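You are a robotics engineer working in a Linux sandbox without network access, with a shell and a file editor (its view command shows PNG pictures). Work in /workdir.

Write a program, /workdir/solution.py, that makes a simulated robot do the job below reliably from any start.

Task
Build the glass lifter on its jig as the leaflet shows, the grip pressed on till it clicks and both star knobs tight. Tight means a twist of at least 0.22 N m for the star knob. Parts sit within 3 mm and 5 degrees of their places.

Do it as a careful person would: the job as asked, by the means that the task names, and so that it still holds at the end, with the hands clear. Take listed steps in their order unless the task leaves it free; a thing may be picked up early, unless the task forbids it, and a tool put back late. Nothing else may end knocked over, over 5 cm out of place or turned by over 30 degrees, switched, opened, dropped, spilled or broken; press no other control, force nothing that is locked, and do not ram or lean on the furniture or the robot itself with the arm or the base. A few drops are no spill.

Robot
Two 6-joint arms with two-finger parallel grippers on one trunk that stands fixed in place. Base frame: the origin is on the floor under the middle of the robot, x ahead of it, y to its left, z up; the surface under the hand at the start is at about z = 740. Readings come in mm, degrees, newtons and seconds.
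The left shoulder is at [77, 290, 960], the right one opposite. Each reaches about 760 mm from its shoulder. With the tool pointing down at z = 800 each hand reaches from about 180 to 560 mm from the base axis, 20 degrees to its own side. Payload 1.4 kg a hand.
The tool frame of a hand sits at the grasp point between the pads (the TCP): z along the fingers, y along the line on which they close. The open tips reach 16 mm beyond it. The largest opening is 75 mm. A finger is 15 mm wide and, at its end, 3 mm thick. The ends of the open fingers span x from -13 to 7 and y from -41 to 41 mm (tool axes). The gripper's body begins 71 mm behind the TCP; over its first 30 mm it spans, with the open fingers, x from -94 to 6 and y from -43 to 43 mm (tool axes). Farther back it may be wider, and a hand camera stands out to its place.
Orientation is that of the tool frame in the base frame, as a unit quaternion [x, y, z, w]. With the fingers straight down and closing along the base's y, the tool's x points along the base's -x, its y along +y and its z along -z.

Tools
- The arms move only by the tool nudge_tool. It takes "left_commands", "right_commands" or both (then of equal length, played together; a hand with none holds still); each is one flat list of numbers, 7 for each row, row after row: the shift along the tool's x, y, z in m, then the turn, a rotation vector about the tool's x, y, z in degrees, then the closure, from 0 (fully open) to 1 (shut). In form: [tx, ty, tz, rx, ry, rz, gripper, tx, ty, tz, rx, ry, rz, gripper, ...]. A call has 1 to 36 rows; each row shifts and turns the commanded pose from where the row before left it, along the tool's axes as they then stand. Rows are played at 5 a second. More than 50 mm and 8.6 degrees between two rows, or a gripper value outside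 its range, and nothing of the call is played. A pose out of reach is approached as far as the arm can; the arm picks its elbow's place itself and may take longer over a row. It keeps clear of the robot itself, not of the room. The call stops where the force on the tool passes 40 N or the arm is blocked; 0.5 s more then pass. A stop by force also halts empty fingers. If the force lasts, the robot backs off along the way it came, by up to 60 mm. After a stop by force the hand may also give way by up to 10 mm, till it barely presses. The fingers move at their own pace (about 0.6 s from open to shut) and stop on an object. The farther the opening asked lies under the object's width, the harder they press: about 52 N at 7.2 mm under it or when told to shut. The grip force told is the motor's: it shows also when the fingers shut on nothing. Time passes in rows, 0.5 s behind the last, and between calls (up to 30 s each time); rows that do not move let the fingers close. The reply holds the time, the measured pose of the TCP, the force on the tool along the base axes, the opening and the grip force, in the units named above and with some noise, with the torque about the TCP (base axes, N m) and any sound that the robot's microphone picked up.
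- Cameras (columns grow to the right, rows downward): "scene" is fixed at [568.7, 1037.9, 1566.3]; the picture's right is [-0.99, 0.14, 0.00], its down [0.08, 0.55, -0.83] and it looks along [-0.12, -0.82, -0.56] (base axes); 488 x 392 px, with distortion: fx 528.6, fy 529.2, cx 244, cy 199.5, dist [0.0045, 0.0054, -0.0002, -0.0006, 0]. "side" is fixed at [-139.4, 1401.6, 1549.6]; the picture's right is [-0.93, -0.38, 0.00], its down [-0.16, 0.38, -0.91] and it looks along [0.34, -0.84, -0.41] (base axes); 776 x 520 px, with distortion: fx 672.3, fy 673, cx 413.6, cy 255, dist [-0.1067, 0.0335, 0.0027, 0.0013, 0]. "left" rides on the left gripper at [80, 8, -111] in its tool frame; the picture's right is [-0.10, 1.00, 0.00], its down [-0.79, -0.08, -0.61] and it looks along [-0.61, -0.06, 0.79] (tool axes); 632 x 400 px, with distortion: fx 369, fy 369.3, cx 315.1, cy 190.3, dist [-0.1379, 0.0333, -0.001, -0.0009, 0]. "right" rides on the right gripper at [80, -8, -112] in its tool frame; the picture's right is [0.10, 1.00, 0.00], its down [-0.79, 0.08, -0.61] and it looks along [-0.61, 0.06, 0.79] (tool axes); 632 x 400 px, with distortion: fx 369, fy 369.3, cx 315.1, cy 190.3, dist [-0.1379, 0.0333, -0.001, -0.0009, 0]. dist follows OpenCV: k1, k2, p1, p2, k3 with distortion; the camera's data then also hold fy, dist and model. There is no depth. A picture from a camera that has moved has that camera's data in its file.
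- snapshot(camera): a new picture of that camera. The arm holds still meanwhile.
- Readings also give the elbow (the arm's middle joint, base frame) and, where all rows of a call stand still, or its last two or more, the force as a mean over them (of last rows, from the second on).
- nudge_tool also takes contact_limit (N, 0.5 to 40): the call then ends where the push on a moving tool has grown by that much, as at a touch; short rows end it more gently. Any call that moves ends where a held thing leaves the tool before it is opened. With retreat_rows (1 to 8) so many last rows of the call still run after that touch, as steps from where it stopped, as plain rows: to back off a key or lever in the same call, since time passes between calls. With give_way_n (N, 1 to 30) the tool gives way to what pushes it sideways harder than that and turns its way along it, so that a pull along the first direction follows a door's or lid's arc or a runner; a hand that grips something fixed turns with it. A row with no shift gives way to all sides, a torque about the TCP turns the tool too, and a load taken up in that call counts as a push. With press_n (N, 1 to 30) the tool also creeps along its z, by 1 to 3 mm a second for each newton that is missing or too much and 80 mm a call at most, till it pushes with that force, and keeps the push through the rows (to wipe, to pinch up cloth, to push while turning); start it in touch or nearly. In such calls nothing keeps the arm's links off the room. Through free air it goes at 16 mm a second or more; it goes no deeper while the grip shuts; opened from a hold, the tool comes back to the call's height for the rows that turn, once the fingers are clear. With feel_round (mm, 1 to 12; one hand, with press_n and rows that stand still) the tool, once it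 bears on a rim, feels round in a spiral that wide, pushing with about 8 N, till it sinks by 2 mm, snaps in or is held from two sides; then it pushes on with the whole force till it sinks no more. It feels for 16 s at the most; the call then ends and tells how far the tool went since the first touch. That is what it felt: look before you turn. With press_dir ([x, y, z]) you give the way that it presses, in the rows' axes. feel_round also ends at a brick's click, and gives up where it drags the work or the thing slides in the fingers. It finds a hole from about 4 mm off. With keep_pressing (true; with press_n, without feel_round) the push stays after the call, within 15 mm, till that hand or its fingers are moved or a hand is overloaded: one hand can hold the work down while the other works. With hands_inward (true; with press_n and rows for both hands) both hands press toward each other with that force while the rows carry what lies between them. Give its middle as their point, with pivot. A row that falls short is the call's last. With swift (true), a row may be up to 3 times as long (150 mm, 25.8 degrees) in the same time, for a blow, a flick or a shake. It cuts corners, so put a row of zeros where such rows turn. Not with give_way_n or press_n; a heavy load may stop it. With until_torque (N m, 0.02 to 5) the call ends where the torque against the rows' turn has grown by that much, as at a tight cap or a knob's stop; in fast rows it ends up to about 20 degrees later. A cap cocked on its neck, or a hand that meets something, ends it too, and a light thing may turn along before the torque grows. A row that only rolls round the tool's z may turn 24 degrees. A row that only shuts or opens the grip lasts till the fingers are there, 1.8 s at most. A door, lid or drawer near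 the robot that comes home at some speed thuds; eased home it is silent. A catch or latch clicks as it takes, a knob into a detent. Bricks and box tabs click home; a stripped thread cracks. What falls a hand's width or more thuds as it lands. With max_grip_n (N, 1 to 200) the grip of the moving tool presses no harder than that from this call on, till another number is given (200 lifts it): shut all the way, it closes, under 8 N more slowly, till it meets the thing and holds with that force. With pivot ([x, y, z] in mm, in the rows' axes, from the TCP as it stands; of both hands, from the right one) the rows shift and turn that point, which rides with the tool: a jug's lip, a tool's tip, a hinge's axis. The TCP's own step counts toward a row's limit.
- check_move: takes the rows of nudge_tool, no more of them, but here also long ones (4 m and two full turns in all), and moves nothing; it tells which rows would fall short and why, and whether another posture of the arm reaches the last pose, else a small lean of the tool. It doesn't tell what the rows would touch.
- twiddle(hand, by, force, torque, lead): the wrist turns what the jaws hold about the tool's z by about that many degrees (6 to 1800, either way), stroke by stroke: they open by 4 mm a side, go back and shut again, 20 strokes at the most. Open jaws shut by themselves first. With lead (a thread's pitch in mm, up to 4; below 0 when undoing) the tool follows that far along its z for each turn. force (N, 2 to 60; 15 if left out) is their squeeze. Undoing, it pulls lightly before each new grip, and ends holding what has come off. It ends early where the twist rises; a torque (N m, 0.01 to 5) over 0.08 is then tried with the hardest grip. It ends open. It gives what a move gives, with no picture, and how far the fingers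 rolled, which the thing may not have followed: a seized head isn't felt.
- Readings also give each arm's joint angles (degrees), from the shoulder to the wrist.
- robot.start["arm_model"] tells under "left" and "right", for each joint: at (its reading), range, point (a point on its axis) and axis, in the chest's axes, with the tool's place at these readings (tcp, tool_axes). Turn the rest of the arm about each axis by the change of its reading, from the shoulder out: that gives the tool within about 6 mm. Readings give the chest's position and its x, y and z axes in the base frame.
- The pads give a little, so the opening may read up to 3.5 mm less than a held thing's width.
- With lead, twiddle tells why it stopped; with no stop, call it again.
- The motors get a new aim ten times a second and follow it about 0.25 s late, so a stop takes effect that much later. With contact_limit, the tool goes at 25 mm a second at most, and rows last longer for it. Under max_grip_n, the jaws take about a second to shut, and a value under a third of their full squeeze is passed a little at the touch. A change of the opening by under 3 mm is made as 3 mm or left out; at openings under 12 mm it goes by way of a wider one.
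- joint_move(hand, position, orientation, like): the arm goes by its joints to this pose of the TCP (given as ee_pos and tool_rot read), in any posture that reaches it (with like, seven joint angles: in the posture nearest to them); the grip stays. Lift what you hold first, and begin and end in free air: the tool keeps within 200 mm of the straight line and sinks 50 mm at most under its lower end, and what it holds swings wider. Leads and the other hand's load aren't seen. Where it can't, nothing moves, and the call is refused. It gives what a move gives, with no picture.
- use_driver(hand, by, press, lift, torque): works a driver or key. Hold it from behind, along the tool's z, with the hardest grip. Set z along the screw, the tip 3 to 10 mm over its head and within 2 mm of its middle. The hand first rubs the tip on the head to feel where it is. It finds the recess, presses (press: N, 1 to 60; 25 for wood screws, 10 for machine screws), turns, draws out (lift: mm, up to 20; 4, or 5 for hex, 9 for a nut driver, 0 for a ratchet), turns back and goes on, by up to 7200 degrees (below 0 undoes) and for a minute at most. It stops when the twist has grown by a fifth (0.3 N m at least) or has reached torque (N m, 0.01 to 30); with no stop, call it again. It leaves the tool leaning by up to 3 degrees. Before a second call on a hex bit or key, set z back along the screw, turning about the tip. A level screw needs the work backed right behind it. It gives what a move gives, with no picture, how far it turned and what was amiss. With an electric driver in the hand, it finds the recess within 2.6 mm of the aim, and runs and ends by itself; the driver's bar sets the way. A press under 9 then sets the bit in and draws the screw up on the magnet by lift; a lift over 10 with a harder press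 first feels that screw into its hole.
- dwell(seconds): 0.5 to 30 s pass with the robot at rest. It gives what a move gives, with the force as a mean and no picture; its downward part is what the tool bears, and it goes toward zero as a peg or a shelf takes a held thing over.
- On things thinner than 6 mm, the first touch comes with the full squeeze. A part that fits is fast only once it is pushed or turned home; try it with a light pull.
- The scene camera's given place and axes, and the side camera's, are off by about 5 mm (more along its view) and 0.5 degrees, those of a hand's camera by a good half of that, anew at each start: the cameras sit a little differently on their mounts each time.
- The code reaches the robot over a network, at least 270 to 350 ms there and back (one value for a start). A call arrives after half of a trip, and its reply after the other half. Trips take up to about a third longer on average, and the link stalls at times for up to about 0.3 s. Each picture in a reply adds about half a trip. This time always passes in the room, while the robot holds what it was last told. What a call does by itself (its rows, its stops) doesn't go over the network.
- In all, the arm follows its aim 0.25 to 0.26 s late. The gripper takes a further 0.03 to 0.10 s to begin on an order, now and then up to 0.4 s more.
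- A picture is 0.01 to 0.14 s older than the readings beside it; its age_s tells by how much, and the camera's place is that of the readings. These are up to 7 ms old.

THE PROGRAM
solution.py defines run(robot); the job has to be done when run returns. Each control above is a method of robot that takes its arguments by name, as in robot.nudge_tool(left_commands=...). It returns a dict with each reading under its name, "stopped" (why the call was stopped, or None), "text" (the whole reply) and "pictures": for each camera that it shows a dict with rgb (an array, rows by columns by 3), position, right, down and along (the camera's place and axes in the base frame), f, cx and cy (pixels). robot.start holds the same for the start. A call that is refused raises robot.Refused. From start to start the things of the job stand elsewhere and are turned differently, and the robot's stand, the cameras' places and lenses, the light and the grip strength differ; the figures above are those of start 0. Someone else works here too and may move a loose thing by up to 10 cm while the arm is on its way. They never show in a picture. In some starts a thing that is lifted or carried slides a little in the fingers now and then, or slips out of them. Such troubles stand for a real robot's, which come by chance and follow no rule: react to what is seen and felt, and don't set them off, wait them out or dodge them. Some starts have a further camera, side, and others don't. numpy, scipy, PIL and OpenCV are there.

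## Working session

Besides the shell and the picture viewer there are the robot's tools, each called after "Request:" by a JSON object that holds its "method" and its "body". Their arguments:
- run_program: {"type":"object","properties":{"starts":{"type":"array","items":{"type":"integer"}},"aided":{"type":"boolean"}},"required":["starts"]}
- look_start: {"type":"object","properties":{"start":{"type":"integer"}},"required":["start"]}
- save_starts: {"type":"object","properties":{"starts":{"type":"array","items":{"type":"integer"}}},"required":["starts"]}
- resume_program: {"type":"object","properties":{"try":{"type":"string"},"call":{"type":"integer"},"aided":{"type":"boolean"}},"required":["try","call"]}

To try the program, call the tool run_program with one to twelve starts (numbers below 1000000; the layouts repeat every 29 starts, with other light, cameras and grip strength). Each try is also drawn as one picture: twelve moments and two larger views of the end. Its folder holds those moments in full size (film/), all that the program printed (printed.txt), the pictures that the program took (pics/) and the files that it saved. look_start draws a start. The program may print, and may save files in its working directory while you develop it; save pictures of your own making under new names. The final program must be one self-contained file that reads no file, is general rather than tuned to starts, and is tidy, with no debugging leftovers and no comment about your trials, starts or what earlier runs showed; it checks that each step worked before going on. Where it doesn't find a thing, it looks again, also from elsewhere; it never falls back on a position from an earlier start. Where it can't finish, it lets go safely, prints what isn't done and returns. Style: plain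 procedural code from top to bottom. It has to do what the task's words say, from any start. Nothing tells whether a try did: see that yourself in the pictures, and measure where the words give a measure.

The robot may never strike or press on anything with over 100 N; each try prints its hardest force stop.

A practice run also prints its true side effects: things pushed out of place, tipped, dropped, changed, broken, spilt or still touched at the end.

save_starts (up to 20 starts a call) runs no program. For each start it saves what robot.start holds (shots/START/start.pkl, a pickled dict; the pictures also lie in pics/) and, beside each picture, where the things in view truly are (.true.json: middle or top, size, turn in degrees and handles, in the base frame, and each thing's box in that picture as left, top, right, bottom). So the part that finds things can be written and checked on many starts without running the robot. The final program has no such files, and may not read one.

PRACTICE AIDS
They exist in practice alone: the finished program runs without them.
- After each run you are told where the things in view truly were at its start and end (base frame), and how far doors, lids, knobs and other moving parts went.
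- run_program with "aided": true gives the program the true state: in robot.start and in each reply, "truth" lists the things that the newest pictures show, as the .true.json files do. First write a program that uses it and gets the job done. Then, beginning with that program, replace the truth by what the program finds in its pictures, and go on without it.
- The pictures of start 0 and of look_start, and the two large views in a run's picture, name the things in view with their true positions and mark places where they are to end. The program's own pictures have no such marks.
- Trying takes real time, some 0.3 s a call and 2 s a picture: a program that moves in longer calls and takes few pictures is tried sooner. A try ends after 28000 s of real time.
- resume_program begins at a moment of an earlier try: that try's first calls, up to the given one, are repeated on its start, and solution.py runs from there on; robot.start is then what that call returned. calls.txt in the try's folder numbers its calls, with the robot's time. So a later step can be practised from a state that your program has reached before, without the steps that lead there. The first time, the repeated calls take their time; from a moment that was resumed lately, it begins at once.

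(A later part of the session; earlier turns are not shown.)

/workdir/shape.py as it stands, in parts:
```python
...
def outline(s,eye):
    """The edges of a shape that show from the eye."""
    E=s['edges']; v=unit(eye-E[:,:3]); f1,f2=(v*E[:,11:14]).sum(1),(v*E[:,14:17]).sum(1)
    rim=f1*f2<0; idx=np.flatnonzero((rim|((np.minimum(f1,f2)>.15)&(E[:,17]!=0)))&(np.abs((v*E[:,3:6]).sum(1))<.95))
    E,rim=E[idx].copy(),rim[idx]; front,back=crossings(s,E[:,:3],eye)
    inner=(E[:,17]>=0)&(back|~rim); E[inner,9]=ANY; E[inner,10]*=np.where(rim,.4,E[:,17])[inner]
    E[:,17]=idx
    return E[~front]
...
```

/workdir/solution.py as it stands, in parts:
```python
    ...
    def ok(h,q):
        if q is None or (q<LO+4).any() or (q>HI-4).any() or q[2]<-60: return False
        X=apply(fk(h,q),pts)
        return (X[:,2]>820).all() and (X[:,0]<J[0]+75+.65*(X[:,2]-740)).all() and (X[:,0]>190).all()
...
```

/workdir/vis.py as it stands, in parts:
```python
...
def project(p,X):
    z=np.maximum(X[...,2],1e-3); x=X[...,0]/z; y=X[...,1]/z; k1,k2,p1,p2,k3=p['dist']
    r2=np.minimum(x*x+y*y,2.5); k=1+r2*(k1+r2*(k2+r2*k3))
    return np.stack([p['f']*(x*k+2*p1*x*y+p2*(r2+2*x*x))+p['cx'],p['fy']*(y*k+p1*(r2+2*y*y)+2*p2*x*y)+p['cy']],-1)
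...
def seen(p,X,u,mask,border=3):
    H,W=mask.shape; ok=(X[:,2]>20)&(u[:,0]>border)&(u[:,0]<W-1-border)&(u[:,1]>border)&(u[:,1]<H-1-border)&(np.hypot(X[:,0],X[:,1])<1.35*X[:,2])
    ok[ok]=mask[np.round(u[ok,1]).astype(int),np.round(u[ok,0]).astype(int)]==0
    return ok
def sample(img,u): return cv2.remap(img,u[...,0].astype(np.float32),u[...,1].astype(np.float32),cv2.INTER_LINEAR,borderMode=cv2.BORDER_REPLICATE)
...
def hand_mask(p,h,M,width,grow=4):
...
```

View /workdir/tmp/m.png

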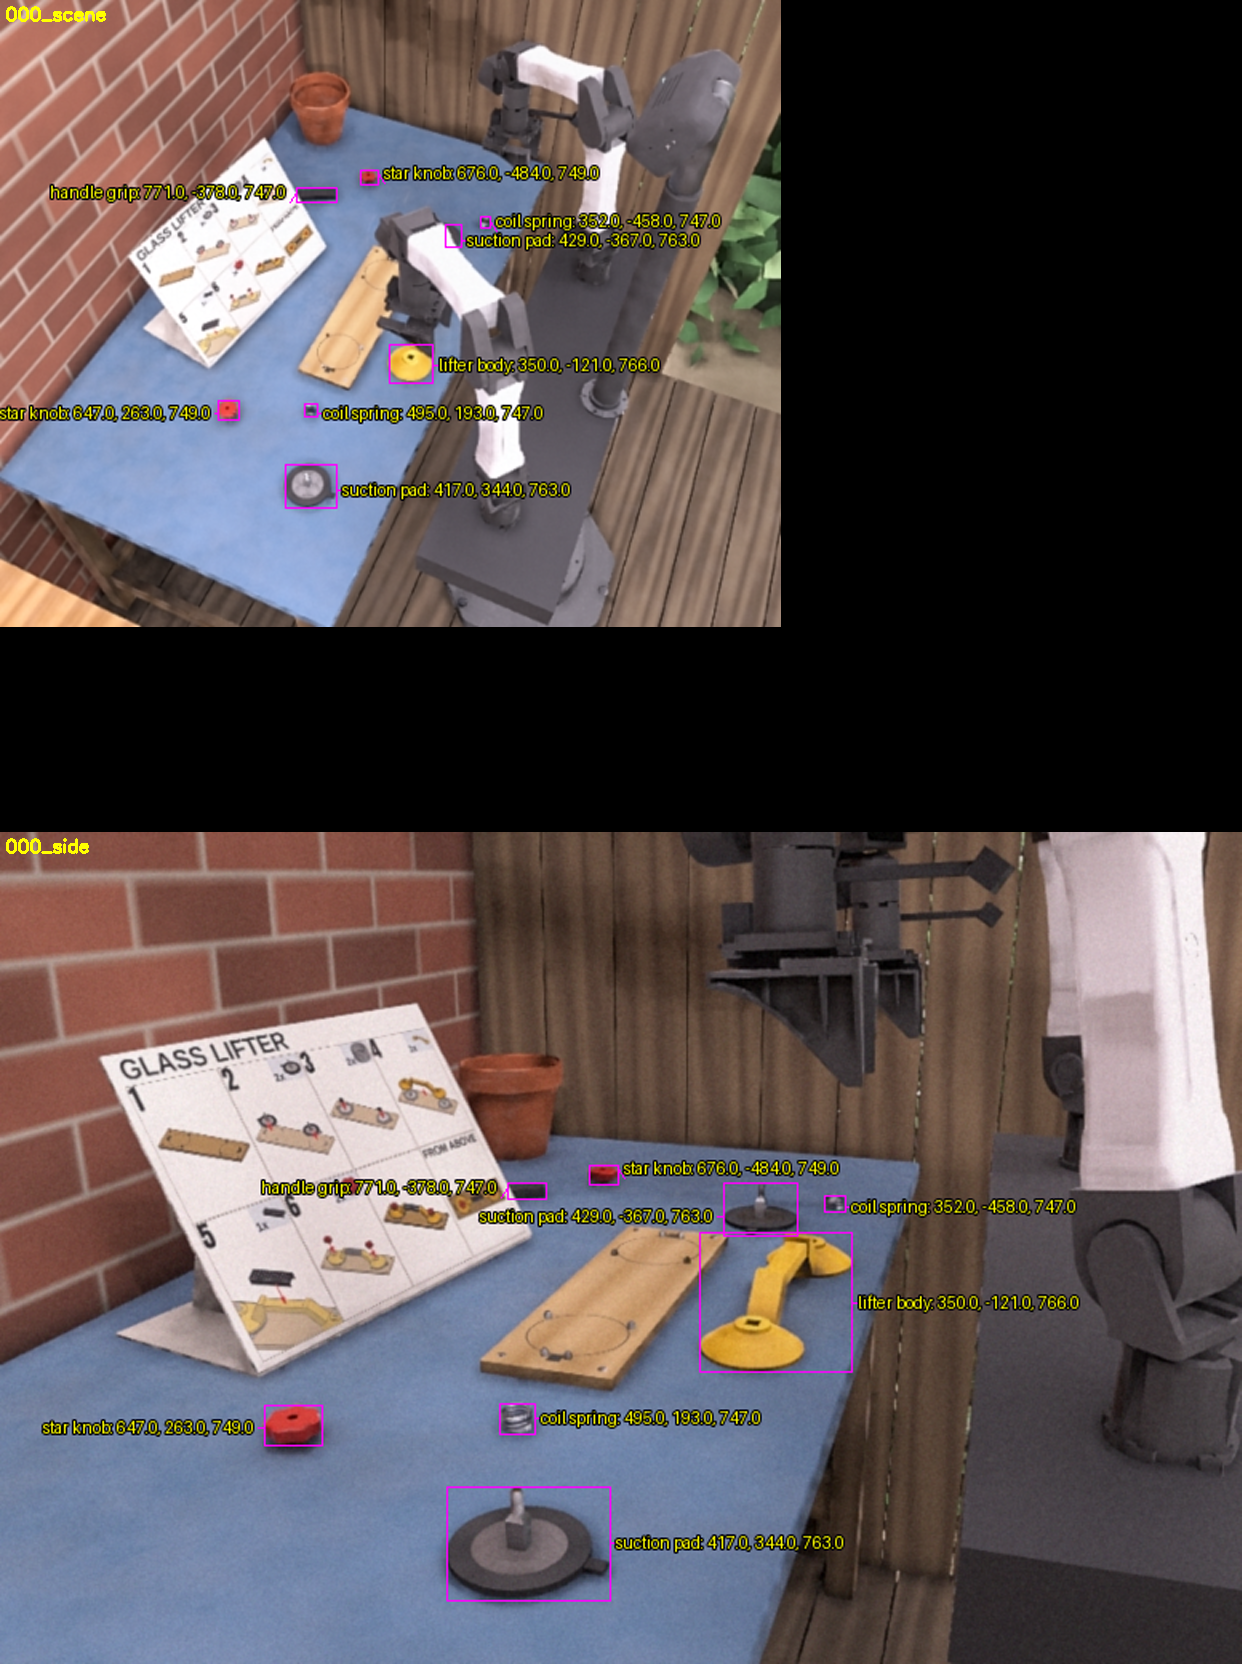

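```bash
mkdir -p /workdir/src; cd /workdir/src
cat > 10_base.py <<'EOF'
"""Builds the glass lifter on its jig: pads, springs, body, grip, star knobs.

Units are mm and degrees; poses are 4x4 matrices. The world frame is the base frame, levelled on the jig.
"""
import itertools

import cv2
import numpy as np
from scipy.spatial import ConvexHull
from scipy.spatial.transform import Rotation

HANDS = ('left', 'right')
SIDE = {'left': 1.0, 'right': -1.0}
OTHER = {'left': 'right', 'right': 'left'}
TABLE = 740.0
JIG_TOP = 752.0
OPEN = 75.0

STATE = {}
ARM = {}


class Failed(Exception):
    """A step could not be completed."""


# ------------------------------------------------------------------ poses

FLIP = np.diag([-1.0, 1.0, -1.0])
UP = np.array([0.0, 0.0, 1.0])


def rx(a):
    c, s = np.cos(np.radians(a)), np.sin(np.radians(a))
    return np.array([[1, 0, 0], [0, c, -s], [0, s, c]])


def ry(a):
    c, s = np.cos(np.radians(a)), np.sin(np.radians(a))
    return np.array([[c, 0, s], [0, 1, 0], [-s, 0, c]])


def rz(a):
    c, s = np.cos(np.radians(a)), np.sin(np.radians(a))
    return np.array([[c, -s, 0], [s, c, 0], [0, 0, 1]])


def rotm(v):
    return cv2.Rodrigues(np.radians(np.asarray(v, float)))[0]


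def rotvec(R):
    return np.degrees(Rotation.from_matrix(R).as_rotvec())


def frame(R, p=0.0):
    T = np.eye(4)
    T[:3, :3], T[:3, 3] = R, p
    return T


def shift(p):
    return frame(np.eye(3), p)


def inv(T):
    return frame(T[:3, :3].T, -T[:3, :3].T @ T[:3, 3])


def apply(T, X):
    return np.asarray(X, float) @ T[:3, :3].T + T[:3, 3]


def twist(d):
    return frame(rotm(d[3:]), d[:3])


def untwist(T):
    return np.r_[T[:3, 3], rotvec(T[:3, :3])]


def adjoint(T):
    """Maps a small shift and turn given in the frame T to the frame that T is given in."""
    R = T[:3, :3]
    return np.block([[R, np.radians(np.cross(T[:3, 3], R.T).T)], [np.zeros((3, 3)), R]])


def unit(v):
    return v / (np.linalg.norm(v, axis=-1, keepdims=True) + 1e-12)


def yaw_of(T):
    return np.degrees(np.arctan2(T[1, 0], T[0, 0]))


def lean_of(T):
    return np.degrees(np.arccos(np.clip(T[2, 2], -1, 1)))


def wrap(a, period=360.0):
    return (a + period / 2) % period - period / 2


def apart(A, B):
    """Level distance between two poses."""
    return np.hypot(*(A[:2, 3] - B[:2, 3]))


def pointing(p, yaw=0.0, pitch=0.0):
    """A tool pose: fingers down, the camera looking along yaw, the tips pitched that way."""
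    return frame(rz(yaw) @ ry(-pitch) @ FLIP, p)


def between(A, B, s):
    return frame(A[:3, :3] @ rotm(s * rotvec(A[:3, :3].T @ B[:3, :3])), A[:3, 3] + s * (B[:3, 3] - A[:3, 3]))


# ------------------------------------------------------------------ arm model

LOW = np.array([-140.0, -80.0, -58.0, -172.0, -80.0, -112.0])
HIGH = np.array([140.0, 110.0, 80.0, -8.0, 80.0, 112.0])
TCP_OFFSET = np.array([-44.0, 0.0, -166.3])
LINK_MASS = np.array([1.4, 1.0, 0.45, 0.35, 0.8])
SAG = np.array([0.0, 0.06, 0.25, 0.55, 0.5, 0.0])
PLAY = np.array([0.17, 0.09, 0.04, 0.08, 0.12, 0.07])


def shoulder(h):
    return np.array([60.0, 300.0 * SIDE[h], 960.0])


def chain(h, a):
    """Joint places, joint axes and tool pose of the ideal arm."""
    R1 = rz(a[0])
    R2 = R1 @ ry(a[1])
    R3 = R2 @ ry(a[2])
    R4 = R3 @ ry(a[3])
    R5 = R4 @ rx(a[4])
    R6 = R5 @ rz(a[5])
    places = np.cumsum([shoulder(h), 20 * R1[:, 0], 264 * R2[:, 2], R3 @ [245, 0, 60], -74 * R4[:, 2], np.zeros(3)], 0)
    axes = np.array([UP, R1[:, 1], R1[:, 1], R1[:, 1], R4[:, 0], R5[:, 2]])
    return places, axes, frame(R6 @ FLIP, places[5] + R6 @ TCP_OFFSET)


def forward(h, a):
    return chain(h, a)[2]


def backward(h, T):
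    """Joint angles of the ideal arm for a tool pose, or None."""
    R = T[:3, :3] @ FLIP
    wrist = T[:3, 3] - R @ TCP_OFFSET - shoulder(h)
    a1 = np.degrees(np.arctan2(wrist[1], wrist[0]))
    M = rz(-a1) @ R
    pitch, a5, a6 = np.degrees([np.arctan2(M[0, 2], M[2, 2]), np.arcsin(-M[1, 2]), np.arctan2(M[1, 0], M[1, 1])])
    u = rz(-a1) @ wrist + ry(pitch) @ [0, 0, 74] - [20, 0, 0]
    fore = np.hypot(245, 60)
    cosine = (u @ u - 264 ** 2 - fore ** 2) / (2 * 264 * fore)
    if abs(cosine) > 1:
        return None
    bend = np.arccos(cosine)
    a2 = np.degrees(np.arctan2(u[0], u[2]) - np.arctan2(fore * np.sin(bend), 264 + fore * cosine))
    a3 = np.degrees(bend - np.arctan2(245, 60))
    return np.array([a1, a2, a3, pitch - a2 - a3, a5, a6])


def levers(places, axes, point):
    """Shift of a point (mm) and turn (degrees) for one degree about each axis."""
    return np.vstack([np.radians(np.cross(axes, point - places).T), axes.T])


def gravity(h, q):
    """Torque of the arm's own weight on each joint, N m."""
    P, A, T = chain(h, q)
    middles = np.array([(P[1] + P[2]) / 2, (P[2] + P[3]) / 2, (P[3] + P[4]) / 2, P[4], apply(T, [-35, 0, -100])])
    arms = np.cross(middles[None] - P[:, None], -9.81e-3 * UP) * LINK_MASS[None, :, None]
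    return ((arms * A[:, None]).sum(2) * np.triu(np.ones((6, 5)), -1)).sum(1)


def read_joints(reply, h):
    """Joint angles, sharpened with the finer readings of the tool and the elbow."""
    r = np.array(reply[h + '_joint angles'])[[0, 1, 3, 4, 5, 6]] - [0, 0, 90, 90, 90, 0]
    q = r * [-SIDE[h], 1, 1, 1, SIDE[h], SIDE[h]]
    P, A, T = chain(h, q)
    R = Rotation.from_quat(reply[h + '_tool_rot']).as_matrix()
    rows = np.vstack([np.eye(6), levers(P, A, T[:3, 3]), levers(P, A, P[2])[:3] * [1, 1, 0, 0, 0, 0]])
    gaps = np.r_[np.zeros(6), reply[h + '_ee_pos'] - T[:3, 3], rotvec(R @ T[:3, :3].T), reply[h + '_elbow'] - P[2]]
    noise = np.repeat([0.03, 0.03, 0.1, 0.06, 0.15], 3)
    return q + np.linalg.lstsq(rows / noise[:, None], gaps / noise, rcond=None)[0]


def footing(h):
    """How the arm's base truly stands, as a correction in the world frame."""
    return shift(shoulder(h)) @ twist(ARM[h]['errors'][6:12]) @ shift(-shoulder(h))


def true_chain(h, link):
    P, A, T = chain(h, link + ARM[h]['errors'][:6] + SAG * gravity(h, link))
    B = footing(h)
    return apply(B, P), A @ B[:3, :3].T, B @ T


def tool_pose(h):
    return true_chain(h, ARM[h]['link'])[2]


def joints_for(h, T, slack=0.0):
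    """Joint readings that bring the true tool to a pose, or None if that is out of range."""
    a = backward(h, inv(footing(h)) @ T)
    if a is None:
        return None
    q = a - ARM[h]['errors'][:6]
    if (q < LOW - slack).any() or (q > HIGH + slack).any():
        return None
    return q - SAG * gravity(h, q)


EOF
cat > 20_shapes.py <<'EOF'
# ------------------------------------------------------------------ shapes of the parts

ANY, DARK, WOOD, YELLOW, RED, GREY, DARK_LINE, LIGHT_LINE, WHITE = range(9)
TINT = np.array([[0, 0, 0], [0.33, 0.34, 0.33], [-0.7, -0.3, 0], [-0.3, -0.45, 0.75], [-0.45, 0.55, 0.35],
                 [-1.3, 0.1, 1.0], [0.5, 0.4, 0.1], [-0.33, -0.34, -0.33], [-0.6, -0.4, 0]])
POINT, ALONG, OUT, FACE_A, FACE_B = (slice(k, k + 3) for k in range(0, 15, 3))
KIND, WEIGHT, CREASE = 15, 16, 17


def edges(A, B, out, kind, weight=1.0, step=3.0, face_a=UP, face_b=UP, crease=-1.0):
    """Samples segments into rows; the columns are named above. A crease below 0 means a drawn line."""
    A, B = np.atleast_2d(A).astype(float), np.atleast_2d(B).astype(float)
    n = np.maximum(1, np.round(np.linalg.norm(B - A, axis=1) / step)).astype(int)
    i = np.repeat(np.arange(len(A)), n)
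    s = (np.arange(len(i)) - np.repeat(np.cumsum(n) - n, n) + 0.5) / n[i]
    vectors = [unit(np.broadcast_to(v, A.shape)[i]) for v in (B - A, out, face_a, face_b)]
    numbers = [np.broadcast_to(v, len(A))[i] for v in (kind, weight, crease)]
    return np.column_stack([A[i] + s[:, None] * (B - A)[i], *vectors, *numbers])


def circle(r, z, x=0.0, n=48):
    a = (np.arange(n) + 0.5) * 2 * np.pi / n
    return np.c_[x + r * np.cos(a), r * np.sin(a), z + 0 * a]


def oblong(x0, x1, w, z):
    return np.array([[x1, w, z], [x0, w, z], [x0, -w, z], [x1, -w, z]], float)


def loft(rings, kind, weight=1.0, step=3.0, crease=0.4, core=None):
    """A solid drawn through a stack of outlines: its edges, its corners and its bounding planes."""
    R = np.array(rings, float)
    N = np.roll(R, -1, 1)
    cap = unit(np.cross(R[0] - R[0].mean(0), N[0] - R[0].mean(0)).sum(0))
    turn = np.sign(cap @ (R[-1] - R[0]).mean(0))
    faces = turn * unit(np.cross(N[1:] - R[:-1], R[1:] - N[:-1]))
    caps = np.tile(turn * cap, (1, R.shape[1], 1))
    bands = np.concatenate([-caps, faces, caps])
    pairs = (R, R[:-1]), (N, R[1:]), (bands[:-1], faces), (bands[1:], np.roll(faces, 1, 1))
    A, B, face_a, face_b = (np.vstack([a.reshape(-1, 3), b.reshape(-1, 3)]) for a, b in pairs)
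    sharp = crease * ((face_a * face_b).sum(1) < 0.8)
    hull = ConvexHull(np.vstack(rings if core is None else core))
    return dict(edges=edges(A, B, face_a + face_b, kind, weight, step, face_a, face_b, sharp),
                corners=[R.reshape(-1, 3)], planes=[np.unique(hull.equations.round(5), axis=0)])


def drawn(ring, kind, weight=1.0, step=3.0, keep=slice(None)):
    """A level outline on a surface."""
    ends = np.roll(ring, -1, 0)
    return dict(edges=edges(ring[keep], ends[keep], np.cross(ends - ring, UP)[keep], kind, weight, step),
                corners=[], planes=[])


def join(*shapes):
    return dict(edges=np.vstack([s['edges'] for s in shapes]),
                corners=[c for s in shapes for c in s['corners']], planes=[p for s in shapes for p in s['planes']])


def moved(T, shape):
    E = shape['edges'].copy()
    for columns in (POINT, ALONG, OUT, FACE_A, FACE_B):
        E[:, columns] = E[:, columns] @ T[:3, :3].T
    E[:, POINT] += T[:3, 3]
    return dict(edges=E, corners=[apply(T, c) for c in shape['corners']], planes=[p @ inv(T) for p in shape['planes']])


def both_ends(shape):
    return join(shape, moved(frame(rz(180)), shape))


SEAT = 120.0
PAD_THICK, SHANK_TOP, STUD_TOP = 6.0, 25.5, 46.5
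SPRING_TOP = 13.6
BOSS_TOP, BAR_TOP, SHOULDER_TOP = 26.0, 46.8, 52.0
GRIP_TOP = 13.7
KNOB_TOP = 18.0


def jig_shape():
    board = loft([oblong(-194.6, 194.6, 59.7, z) for z in (-11.5, 0)], WOOD, step=5, crease=1)
    board['edges'][board['edges'][:, 2] < -1, WEIGHT] = 0.2
    angle = np.abs(np.arange(72) * 5 - 175)
    ring = drawn(circle(45.5, 0, SEAT, 72), DARK_LINE, step=4, keep=(angle < 158) & (np.abs(angle - 55) > 9))
    return join(board, both_ends(join(ring, drawn(oblong(167, 179, 4, 0), DARK, step=2, keep=[3]))))


def pad_shape():
    disc = loft([circle(45, z, n=72) for z in (0, PAD_THICK)], DARK, crease=0.2)
    tab = loft([oblong(43, 57.7, 5.7, z) for z in (0, 3.3)], DARK, step=2, crease=0)
    shank = loft([oblong(-w, w, w, z) for w, z in ((6, PAD_THICK), (6, SHANK_TOP), (3, 30.5))], ANY, 0.6)
    stud = loft([circle(4, z, n=16) for z in (29.5, STUD_TOP - 0.7)], ANY, 0.5, crease=0)
    return join(disc, tab, shank, stud, drawn(circle(30, PAD_THICK), ANY))


def spring_shape():
    rings = [circle(r, z, n=40) for r, z in ((11.45, 0), (12.45, 1.2), (12.45, SPRING_TOP - 1.2), (11.45, SPRING_TOP))]
    return join(loft(rings, GREY, step=1.5, crease=0), drawn(circle(11.25, SPRING_TOP, n=40), LIGHT_LINE, 0.7))


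def body_shape():
    cup = loft([circle(r, z, SEAT, 72) for r, z in ((46, 0), (46, 4), (30, 15.9), (15.5, 22))], YELLOW, step=4)
    cup['edges'][cup['edges'][:, 2] < 0.1, KIND:CREASE] = ANY, 0.3
    boss = loft([circle(16.1, z, SEAT, 32) for z in (20, BOSS_TOP)], YELLOW)
    hole = drawn(oblong(SEAT - 6.33, SEAT + 6.33, 6.33, BOSS_TOP), DARK, 1.5, 2)
    side = (49.9, SHOULDER_TOP), (61.1, SHOULDER_TOP), (94.6, 16.4), (75.6, 4.2), (49.9, 32.2)
    ramp = loft([[(x, y, z) for x, z in side] for y in (-13.5, 13.5)], YELLOW)
    half = [(9.95, 32.5), (10.85, 33.4), (10.85, BAR_TOP - 0.9), (9.95, BAR_TOP)]
    section = half + [(-y, z) for y, z in half[::-1]]
    bar = loft([[(x, y, z) for y, z in section] for x in (-51, 51)], YELLOW, step=4, crease=0)
    return join(both_ends(join(cup, boss, hole, ramp)), bar)


def grip_shape():
    half = [(14.5, 0), (14.5, GRIP_TOP - 1.2), (13.3, GRIP_TOP)]
    section = half + [(-y, z) for y, z in half[::-1]]
    shape = loft([[(x, y, z) for y, z in section] for x in (-49, 49)], DARK, step=2.5, crease=0)
    E = shape['edges']
    shape['edges'] = E[(E[:, 2] > 0.1) | (np.abs(E[:, ALONG][:, 0]) > 0.9)]
    return shape


def knob_shape():
    r = 19.7 + 1.15 * np.cos(7 * (np.arange(56) + 0.5) * 2 * np.pi / 56)
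    rings = [circle(r, 7.3, n=56), circle(r, KNOB_TOP - 1.3, n=56), circle(r - 1.3, KNOB_TOP, n=56)]
    star = loft(rings, RED, crease=0, core=[circle(18.5, 7.3), circle(18.5, KNOB_TOP)])
    hub = loft([circle(10, z, n=24) for z in (0, 7.3)], RED, 0.3, crease=0)
    return join(star, hub, drawn(circle(3.9, KNOB_TOP, n=20), DARK, 1.5))


def leaflet_shape():
    side = (0, 4), (183, 265), (189, 261), (5, 0)
    return loft([[(x, y, z) for x, z in side] for y in (-210, 210)], WHITE, step=10, crease=0)


SHAPE = dict(jig=jig_shape(), pad=pad_shape(), spring=spring_shape(), body=body_shape(), grip=grip_shape(),
             knob=knob_shape(), leaflet=leaflet_shape())
SYMMETRY = dict(jig=180.0, pad=360.0, spring=0.0, body=180.0, grip=180.0, knob=360 / 7, leaflet=360.0)


def finger_edges(h, width):
    """The outline of the fingers in their own camera, in the tool frame."""
    w, s, found = width / 2, SIDE[h], []
    for f in (1, -1):
        found.append(edges([7.36, f * (w + 1.41), 14], [7.73, f * (w + 6.02), -12.4], [0, f, 0], DARK))
        found.append(edges([7.78, f * (w + 7.24), -16.4], [8.1, f * (w + 20.01), -47.3], [0, f, 0], DARK))
        if w > 30:
            found.append(edges([-13.65, f * w, 8], [-39.46, f * w, -32], [0, -f, 0], DARK))
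            found.append(edges([5, f * w, 15.8], [-3, f * w, 15.8], [0, -f, 0], DARK, step=1.5))
    if w > 30:
        found.append(edges([6.14, s * (w - 12), -63.03], [6.14, s * (w - 28), -63.03], UP, DARK, step=2))
        found.append(edges([6.14, s * (w - 35.4), -65], [6.14, s * (w - 35.4), -70], [0, -s, 0], DARK, step=1))
        found.append(edges([-2, -s * 2, -69.23], [-2, -s * 18, -69.23], UP, DARK, step=2))
    return dict(edges=np.vstack(found), corners=[], planes=[], always=True)


def hand_pieces(h, width):
    """Convex pieces of the gripper, in the tool frame."""
    w = width / 2
    levels = (16, -9, 1.5), (-14, -28, 6.5), (-51, -53, 23), (-68, -80, 24)
    pieces = [[(x, f * (w + y), z) for z, back, thick in pair for x in (8, back) for y in (0, thick)]
              for f in (1, -1) for pair in zip(levels, levels[1:])]
    pieces.append([(x, SIDE[h] * (w + y), z) for x in (7, -15) for y in (-36, 22) for z in (-62, -72)])
    pieces.append([(x, y, z) for x in (7, -94) for y in (-43, 43) for z in (-69, -100)])
    return [np.array(piece, float) for piece in pieces]


def crossings(shape, X, eye):
    """For each point, as seen from the eye: is a solid in front of it, and is one behind it?"""
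    front, back = np.zeros(len(X), bool), np.zeros(len(X), bool)
    for planes in shape['planes']:
        rate = (X - eye) @ planes[:, :3].T
        t = -(planes[:, :3] @ eye + planes[:, 3] + 0.35) / np.where(rate == 0, 1e-12, rate)
        enter = np.where(rate < 0, t, 0).max(1)
        hit = enter < np.where(rate >= 0, t, 9).min(1)
        front |= hit & (enter < 1)
        back |= hit & (enter >= 1)
    return front, back


def outline(shape, eye):
    """The edges of a shape that show from the eye."""
    E = shape['edges']
    if shape.get('always'):
        return E
    view = unit(eye - E[:, POINT])
    a, b, end_on = ((view * E[:, columns]).sum(1) for columns in (FACE_A, FACE_B, ALONG))
    shown = ((a * b < 0) | ((np.minimum(a, b) > 0.15) & (E[:, CREASE] != 0))) & (np.abs(end_on) < 0.95)
    E, rim = E[shown], (a * b < 0)[shown]
    front, back = crossings(shape, E[:, POINT], eye)
    inner = (E[:, CREASE] >= 0) & (back | ~rim)
    E[inner, KIND] = ANY
    E[inner, WEIGHT] *= np.where(rim, 0.4, E[:, CREASE])[inner]
    return E[~front]


EOF
```

```text
(no output)
```

```bash
cd /workdir; cat > t9.py <<'EOF'
exec(open('crops.py').read().split('if __name__')[0])
MM=pickle.load(open('tmp/mounts2.pkl','rb')); D={}
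for v in V:
    p=v['p']; mask=hand_mask(p,v['h'],MM[v['st'],v['h']],v['w'],8); I=cv2.GaussianBlur(p['rgb'].astype(np.float32),(0,0),1.2)+6
    b=(I[...,2]>1.08*I[...,0])&(I[...,2]>I[...,1])&(mask==0)
    if b.sum()<3000: continue
    tab=np.median(I[b],0); L=np.log(I/tab); F=np.stack([L[...,0]-L[...,2],L[...,1]-L[...,2],np.log(I.mean(2)/tab.mean())],-1)
    D.setdefault(('tablecol',v['st'],v['h']),[]).append([np.log(tab[0]/tab[2]),np.log(tab[1]/tab[2]),tab.mean()])
    # gauge: truth frame -> calibrated frame through the jig yaw is approximate; use fixed offsets
    for t in v['truth']:
        n=t['name'].split()[-1]; c=np.array(t['centre'],float); c[2]=740; T=frame(rz(t['yaw']),c)
        off={5:(4,-4),15:(-5,-3),10:(3,-5),0:(3,-9),1:(2,2),12:(-4,-8)}[v['st']]; T[:2,3]+=off
        pts={'pad':[(-6.5+37*np.cos(a),37*np.sin(a),6) for a in range(6)],'grip':[(-30,0,13),(0,0,13),(30,0,13)],'knob':[(10,0,18),(-10,0,18)],'body':[(150,0,16),(-150,0,16),(0,0,47)],'spring':[(10*np.cos(a),10*np.sin(a),10) for a in range(6)],'leaflet':[(0,-96+7,10),(100,-96+7,10)]}.get(n)
        if pts is None: continue
        for nm,pp in((n,pts),('near_'+n,[(x,y,0) for x,y in {'pad':[(-6,55),(-6,-55)],'grip':[(0,28),(0,-28)],'spring':[(28,0),(-28,0),(0,28),(0,-28)]}.get(n,[])])):
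            if not pp: continue
            X=apply(inv(v['C'])@T,np.array(pp,float)); u=project(p,X); ok=seen(p,X,u,mask)&(np.linalg.norm(X,axis=1)<550)
            if ok.all(): D.setdefault(nm,[]).append(np.median(sample(F,u[None])[0],0))
    X=apply(inv(v['C'])@v['J'],np.array([(0,0,0),(60,30,0),(-60,-30,0.)])); u=project(p,X); ok=seen(p,X,u,mask)
    if ok.any(): D.setdefault('jig',[]).append(np.median(sample(F,u[ok][None])[0],0))
for k,d in sorted(D.items(),key=str): print(k,len(d),*np.percentile(d,[3,20,50,80,97],axis=0).T)
EOF
python t9.py
```

```text
body 18 [0.79 1.3  1.44 1.58 1.72] [0.64 0.89 1.05 1.17 1.28] [0.08 0.2  0.25 0.31 0.4 ]
grip 43 [0.35 0.36 0.37 0.39 0.39] [0.14 0.15 0.16 0.17 0.17] [-0.74 -0.64 -0.6  -0.5  -0.46]
jig 405 [0.79 0.88 0.92 0.95 1.01] [0.47 0.51 0.54 0.57 0.6 ] [0.07 0.16 0.23 0.29 0.38]
knob 161 [1.3  1.52 1.68 1.81 1.95] [0.23 0.29 0.33 0.37 0.42] [-0.34 -0.25 -0.15 -0.06  0.09]
leaflet 146 [0.3  0.42 0.44 0.45 0.47] [0.19 0.22 0.23 0.24 0.24] [0.3  0.38 0.44 0.51 0.63]
near_grip 46 [-0.03 -0.02  0.    0.08  0.19] [-0.02 -0.01 -0.    0.03  0.08] [-0.39 -0.18 -0.07 -0.01  0.09]
near_pad 63 [-0.02  0.    0.08  0.16  0.32] [-0.01 -0.    0.03  0.07  0.16] [-0.37 -0.27 -0.18 -0.07  0.03]
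near_spring 204 [-0.03 -0.01  0.    0.04  0.57] [-0.01 -0.01  0.    0.01  0.3 ] [-0.09 -0.    0.05  0.09  0.16]
pad 58 [0.35 0.36 0.38 0.4  0.41] [0.15 0.16 0.17 0.18 0.19] [-0.72 -0.64 -0.57 -0.51 -0.41]
spring 265 [0.21 0.25 0.28 0.32 0.36] [0.07 0.1  0.12 0.14 0.15] [-0.36 -0.21 -0.11 -0.02  0.07]
('tablecol', 0, 'left') 31 [-0.42 -0.41 -0.4  -0.39 -0.38] [-0.22 -0.21 -0.21 -0.2  -0.19] [126.74 134.89 145.53 159.08 176.63]
('tablecol', 0, 'right') 34 [-0.4  -0.4  -0.39 -0.38 -0.37] [-0.22 -0.21 -0.21 -0.2  -0.2 ] [117.83 126.67 140.44 153.57 165.83]
('tablecol', 1, 'left') 33 [-0.39 -0.38 -0.38 -0.37 -0.36] [-0.21 -0.21 -0.21 -0.2  -0.2 ] [113.35 116.05 120.01 131.39 137.01]
('tablecol', 1, 'right') 36 [-0.45 -0.44 -0.42 -0.41 -0.4 ] [-0.24 -0.24 -0.23 -0.23 -0.22] [ 95.42  99.87 107.6  115.86 125.47]
('tablecol', 10, 'left') 35 [-0.3  -0.29 -0.29 -0.28 -0.26] [-0.21 -0.2  -0.2  -0.2  -0.19] [116.63 122.67 130.04 138.09 150.75]
('tablecol', 10, 'right') 33 [-0.36 -0.35 -0.35 -0.34 -0.33] [-0.23 -0.22 -0.22 -0.21 -0.21] [ 90.02  98.14 102.91 110.02 114.88]
('tablecol', 12, 'left') 34 [-0.43 -0.43 -0.42 -0.4  -0.39] [-0.26 -0.26 -0.25 -0.25 -0.25] [118.51 125.43 133.8  138.06 148.44]
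('tablecol', 12, 'right') 36 [-0.46 -0.44 -0.43 -0.42 -0.4 ] [-0.27 -0.25 -0.25 -0.24 -0.24] [111.69 119.97 133.39 144.2  150.86]
('tablecol', 15, 'left') 34 [-0.21 -0.21 -0.2  -0.19 -0.19] [-0.15 -0.14 -0.14 -0.14 -0.13] [134.06 147.78 157.77 168.05 189.18]
('tablecol', 15, 'right') 34 [-0.28 -0.27 -0.26 -0.24 -0.23] [-0.16 -0.16 -0.15 -0.15 -0.14] [115.95 126.38 138.73 149.15 162.66]
('tablecol', 5, 'left') 34 [-0.3  -0.29 -0.28 -0.26 -0.24] [-0.17 -0.17 -0.16 -0.15 -0.15] [110.96 113.83 119.88 127.07 140.08]
('tablecol', 5, 'right') 33 [-0.44 -0.43 -0.42 -0.41 -0.4 ] [-0.22 -0.22 -0.21 -0.21 -0.2 ] [110.88 115.23 123.22 128.79 135.43]
```

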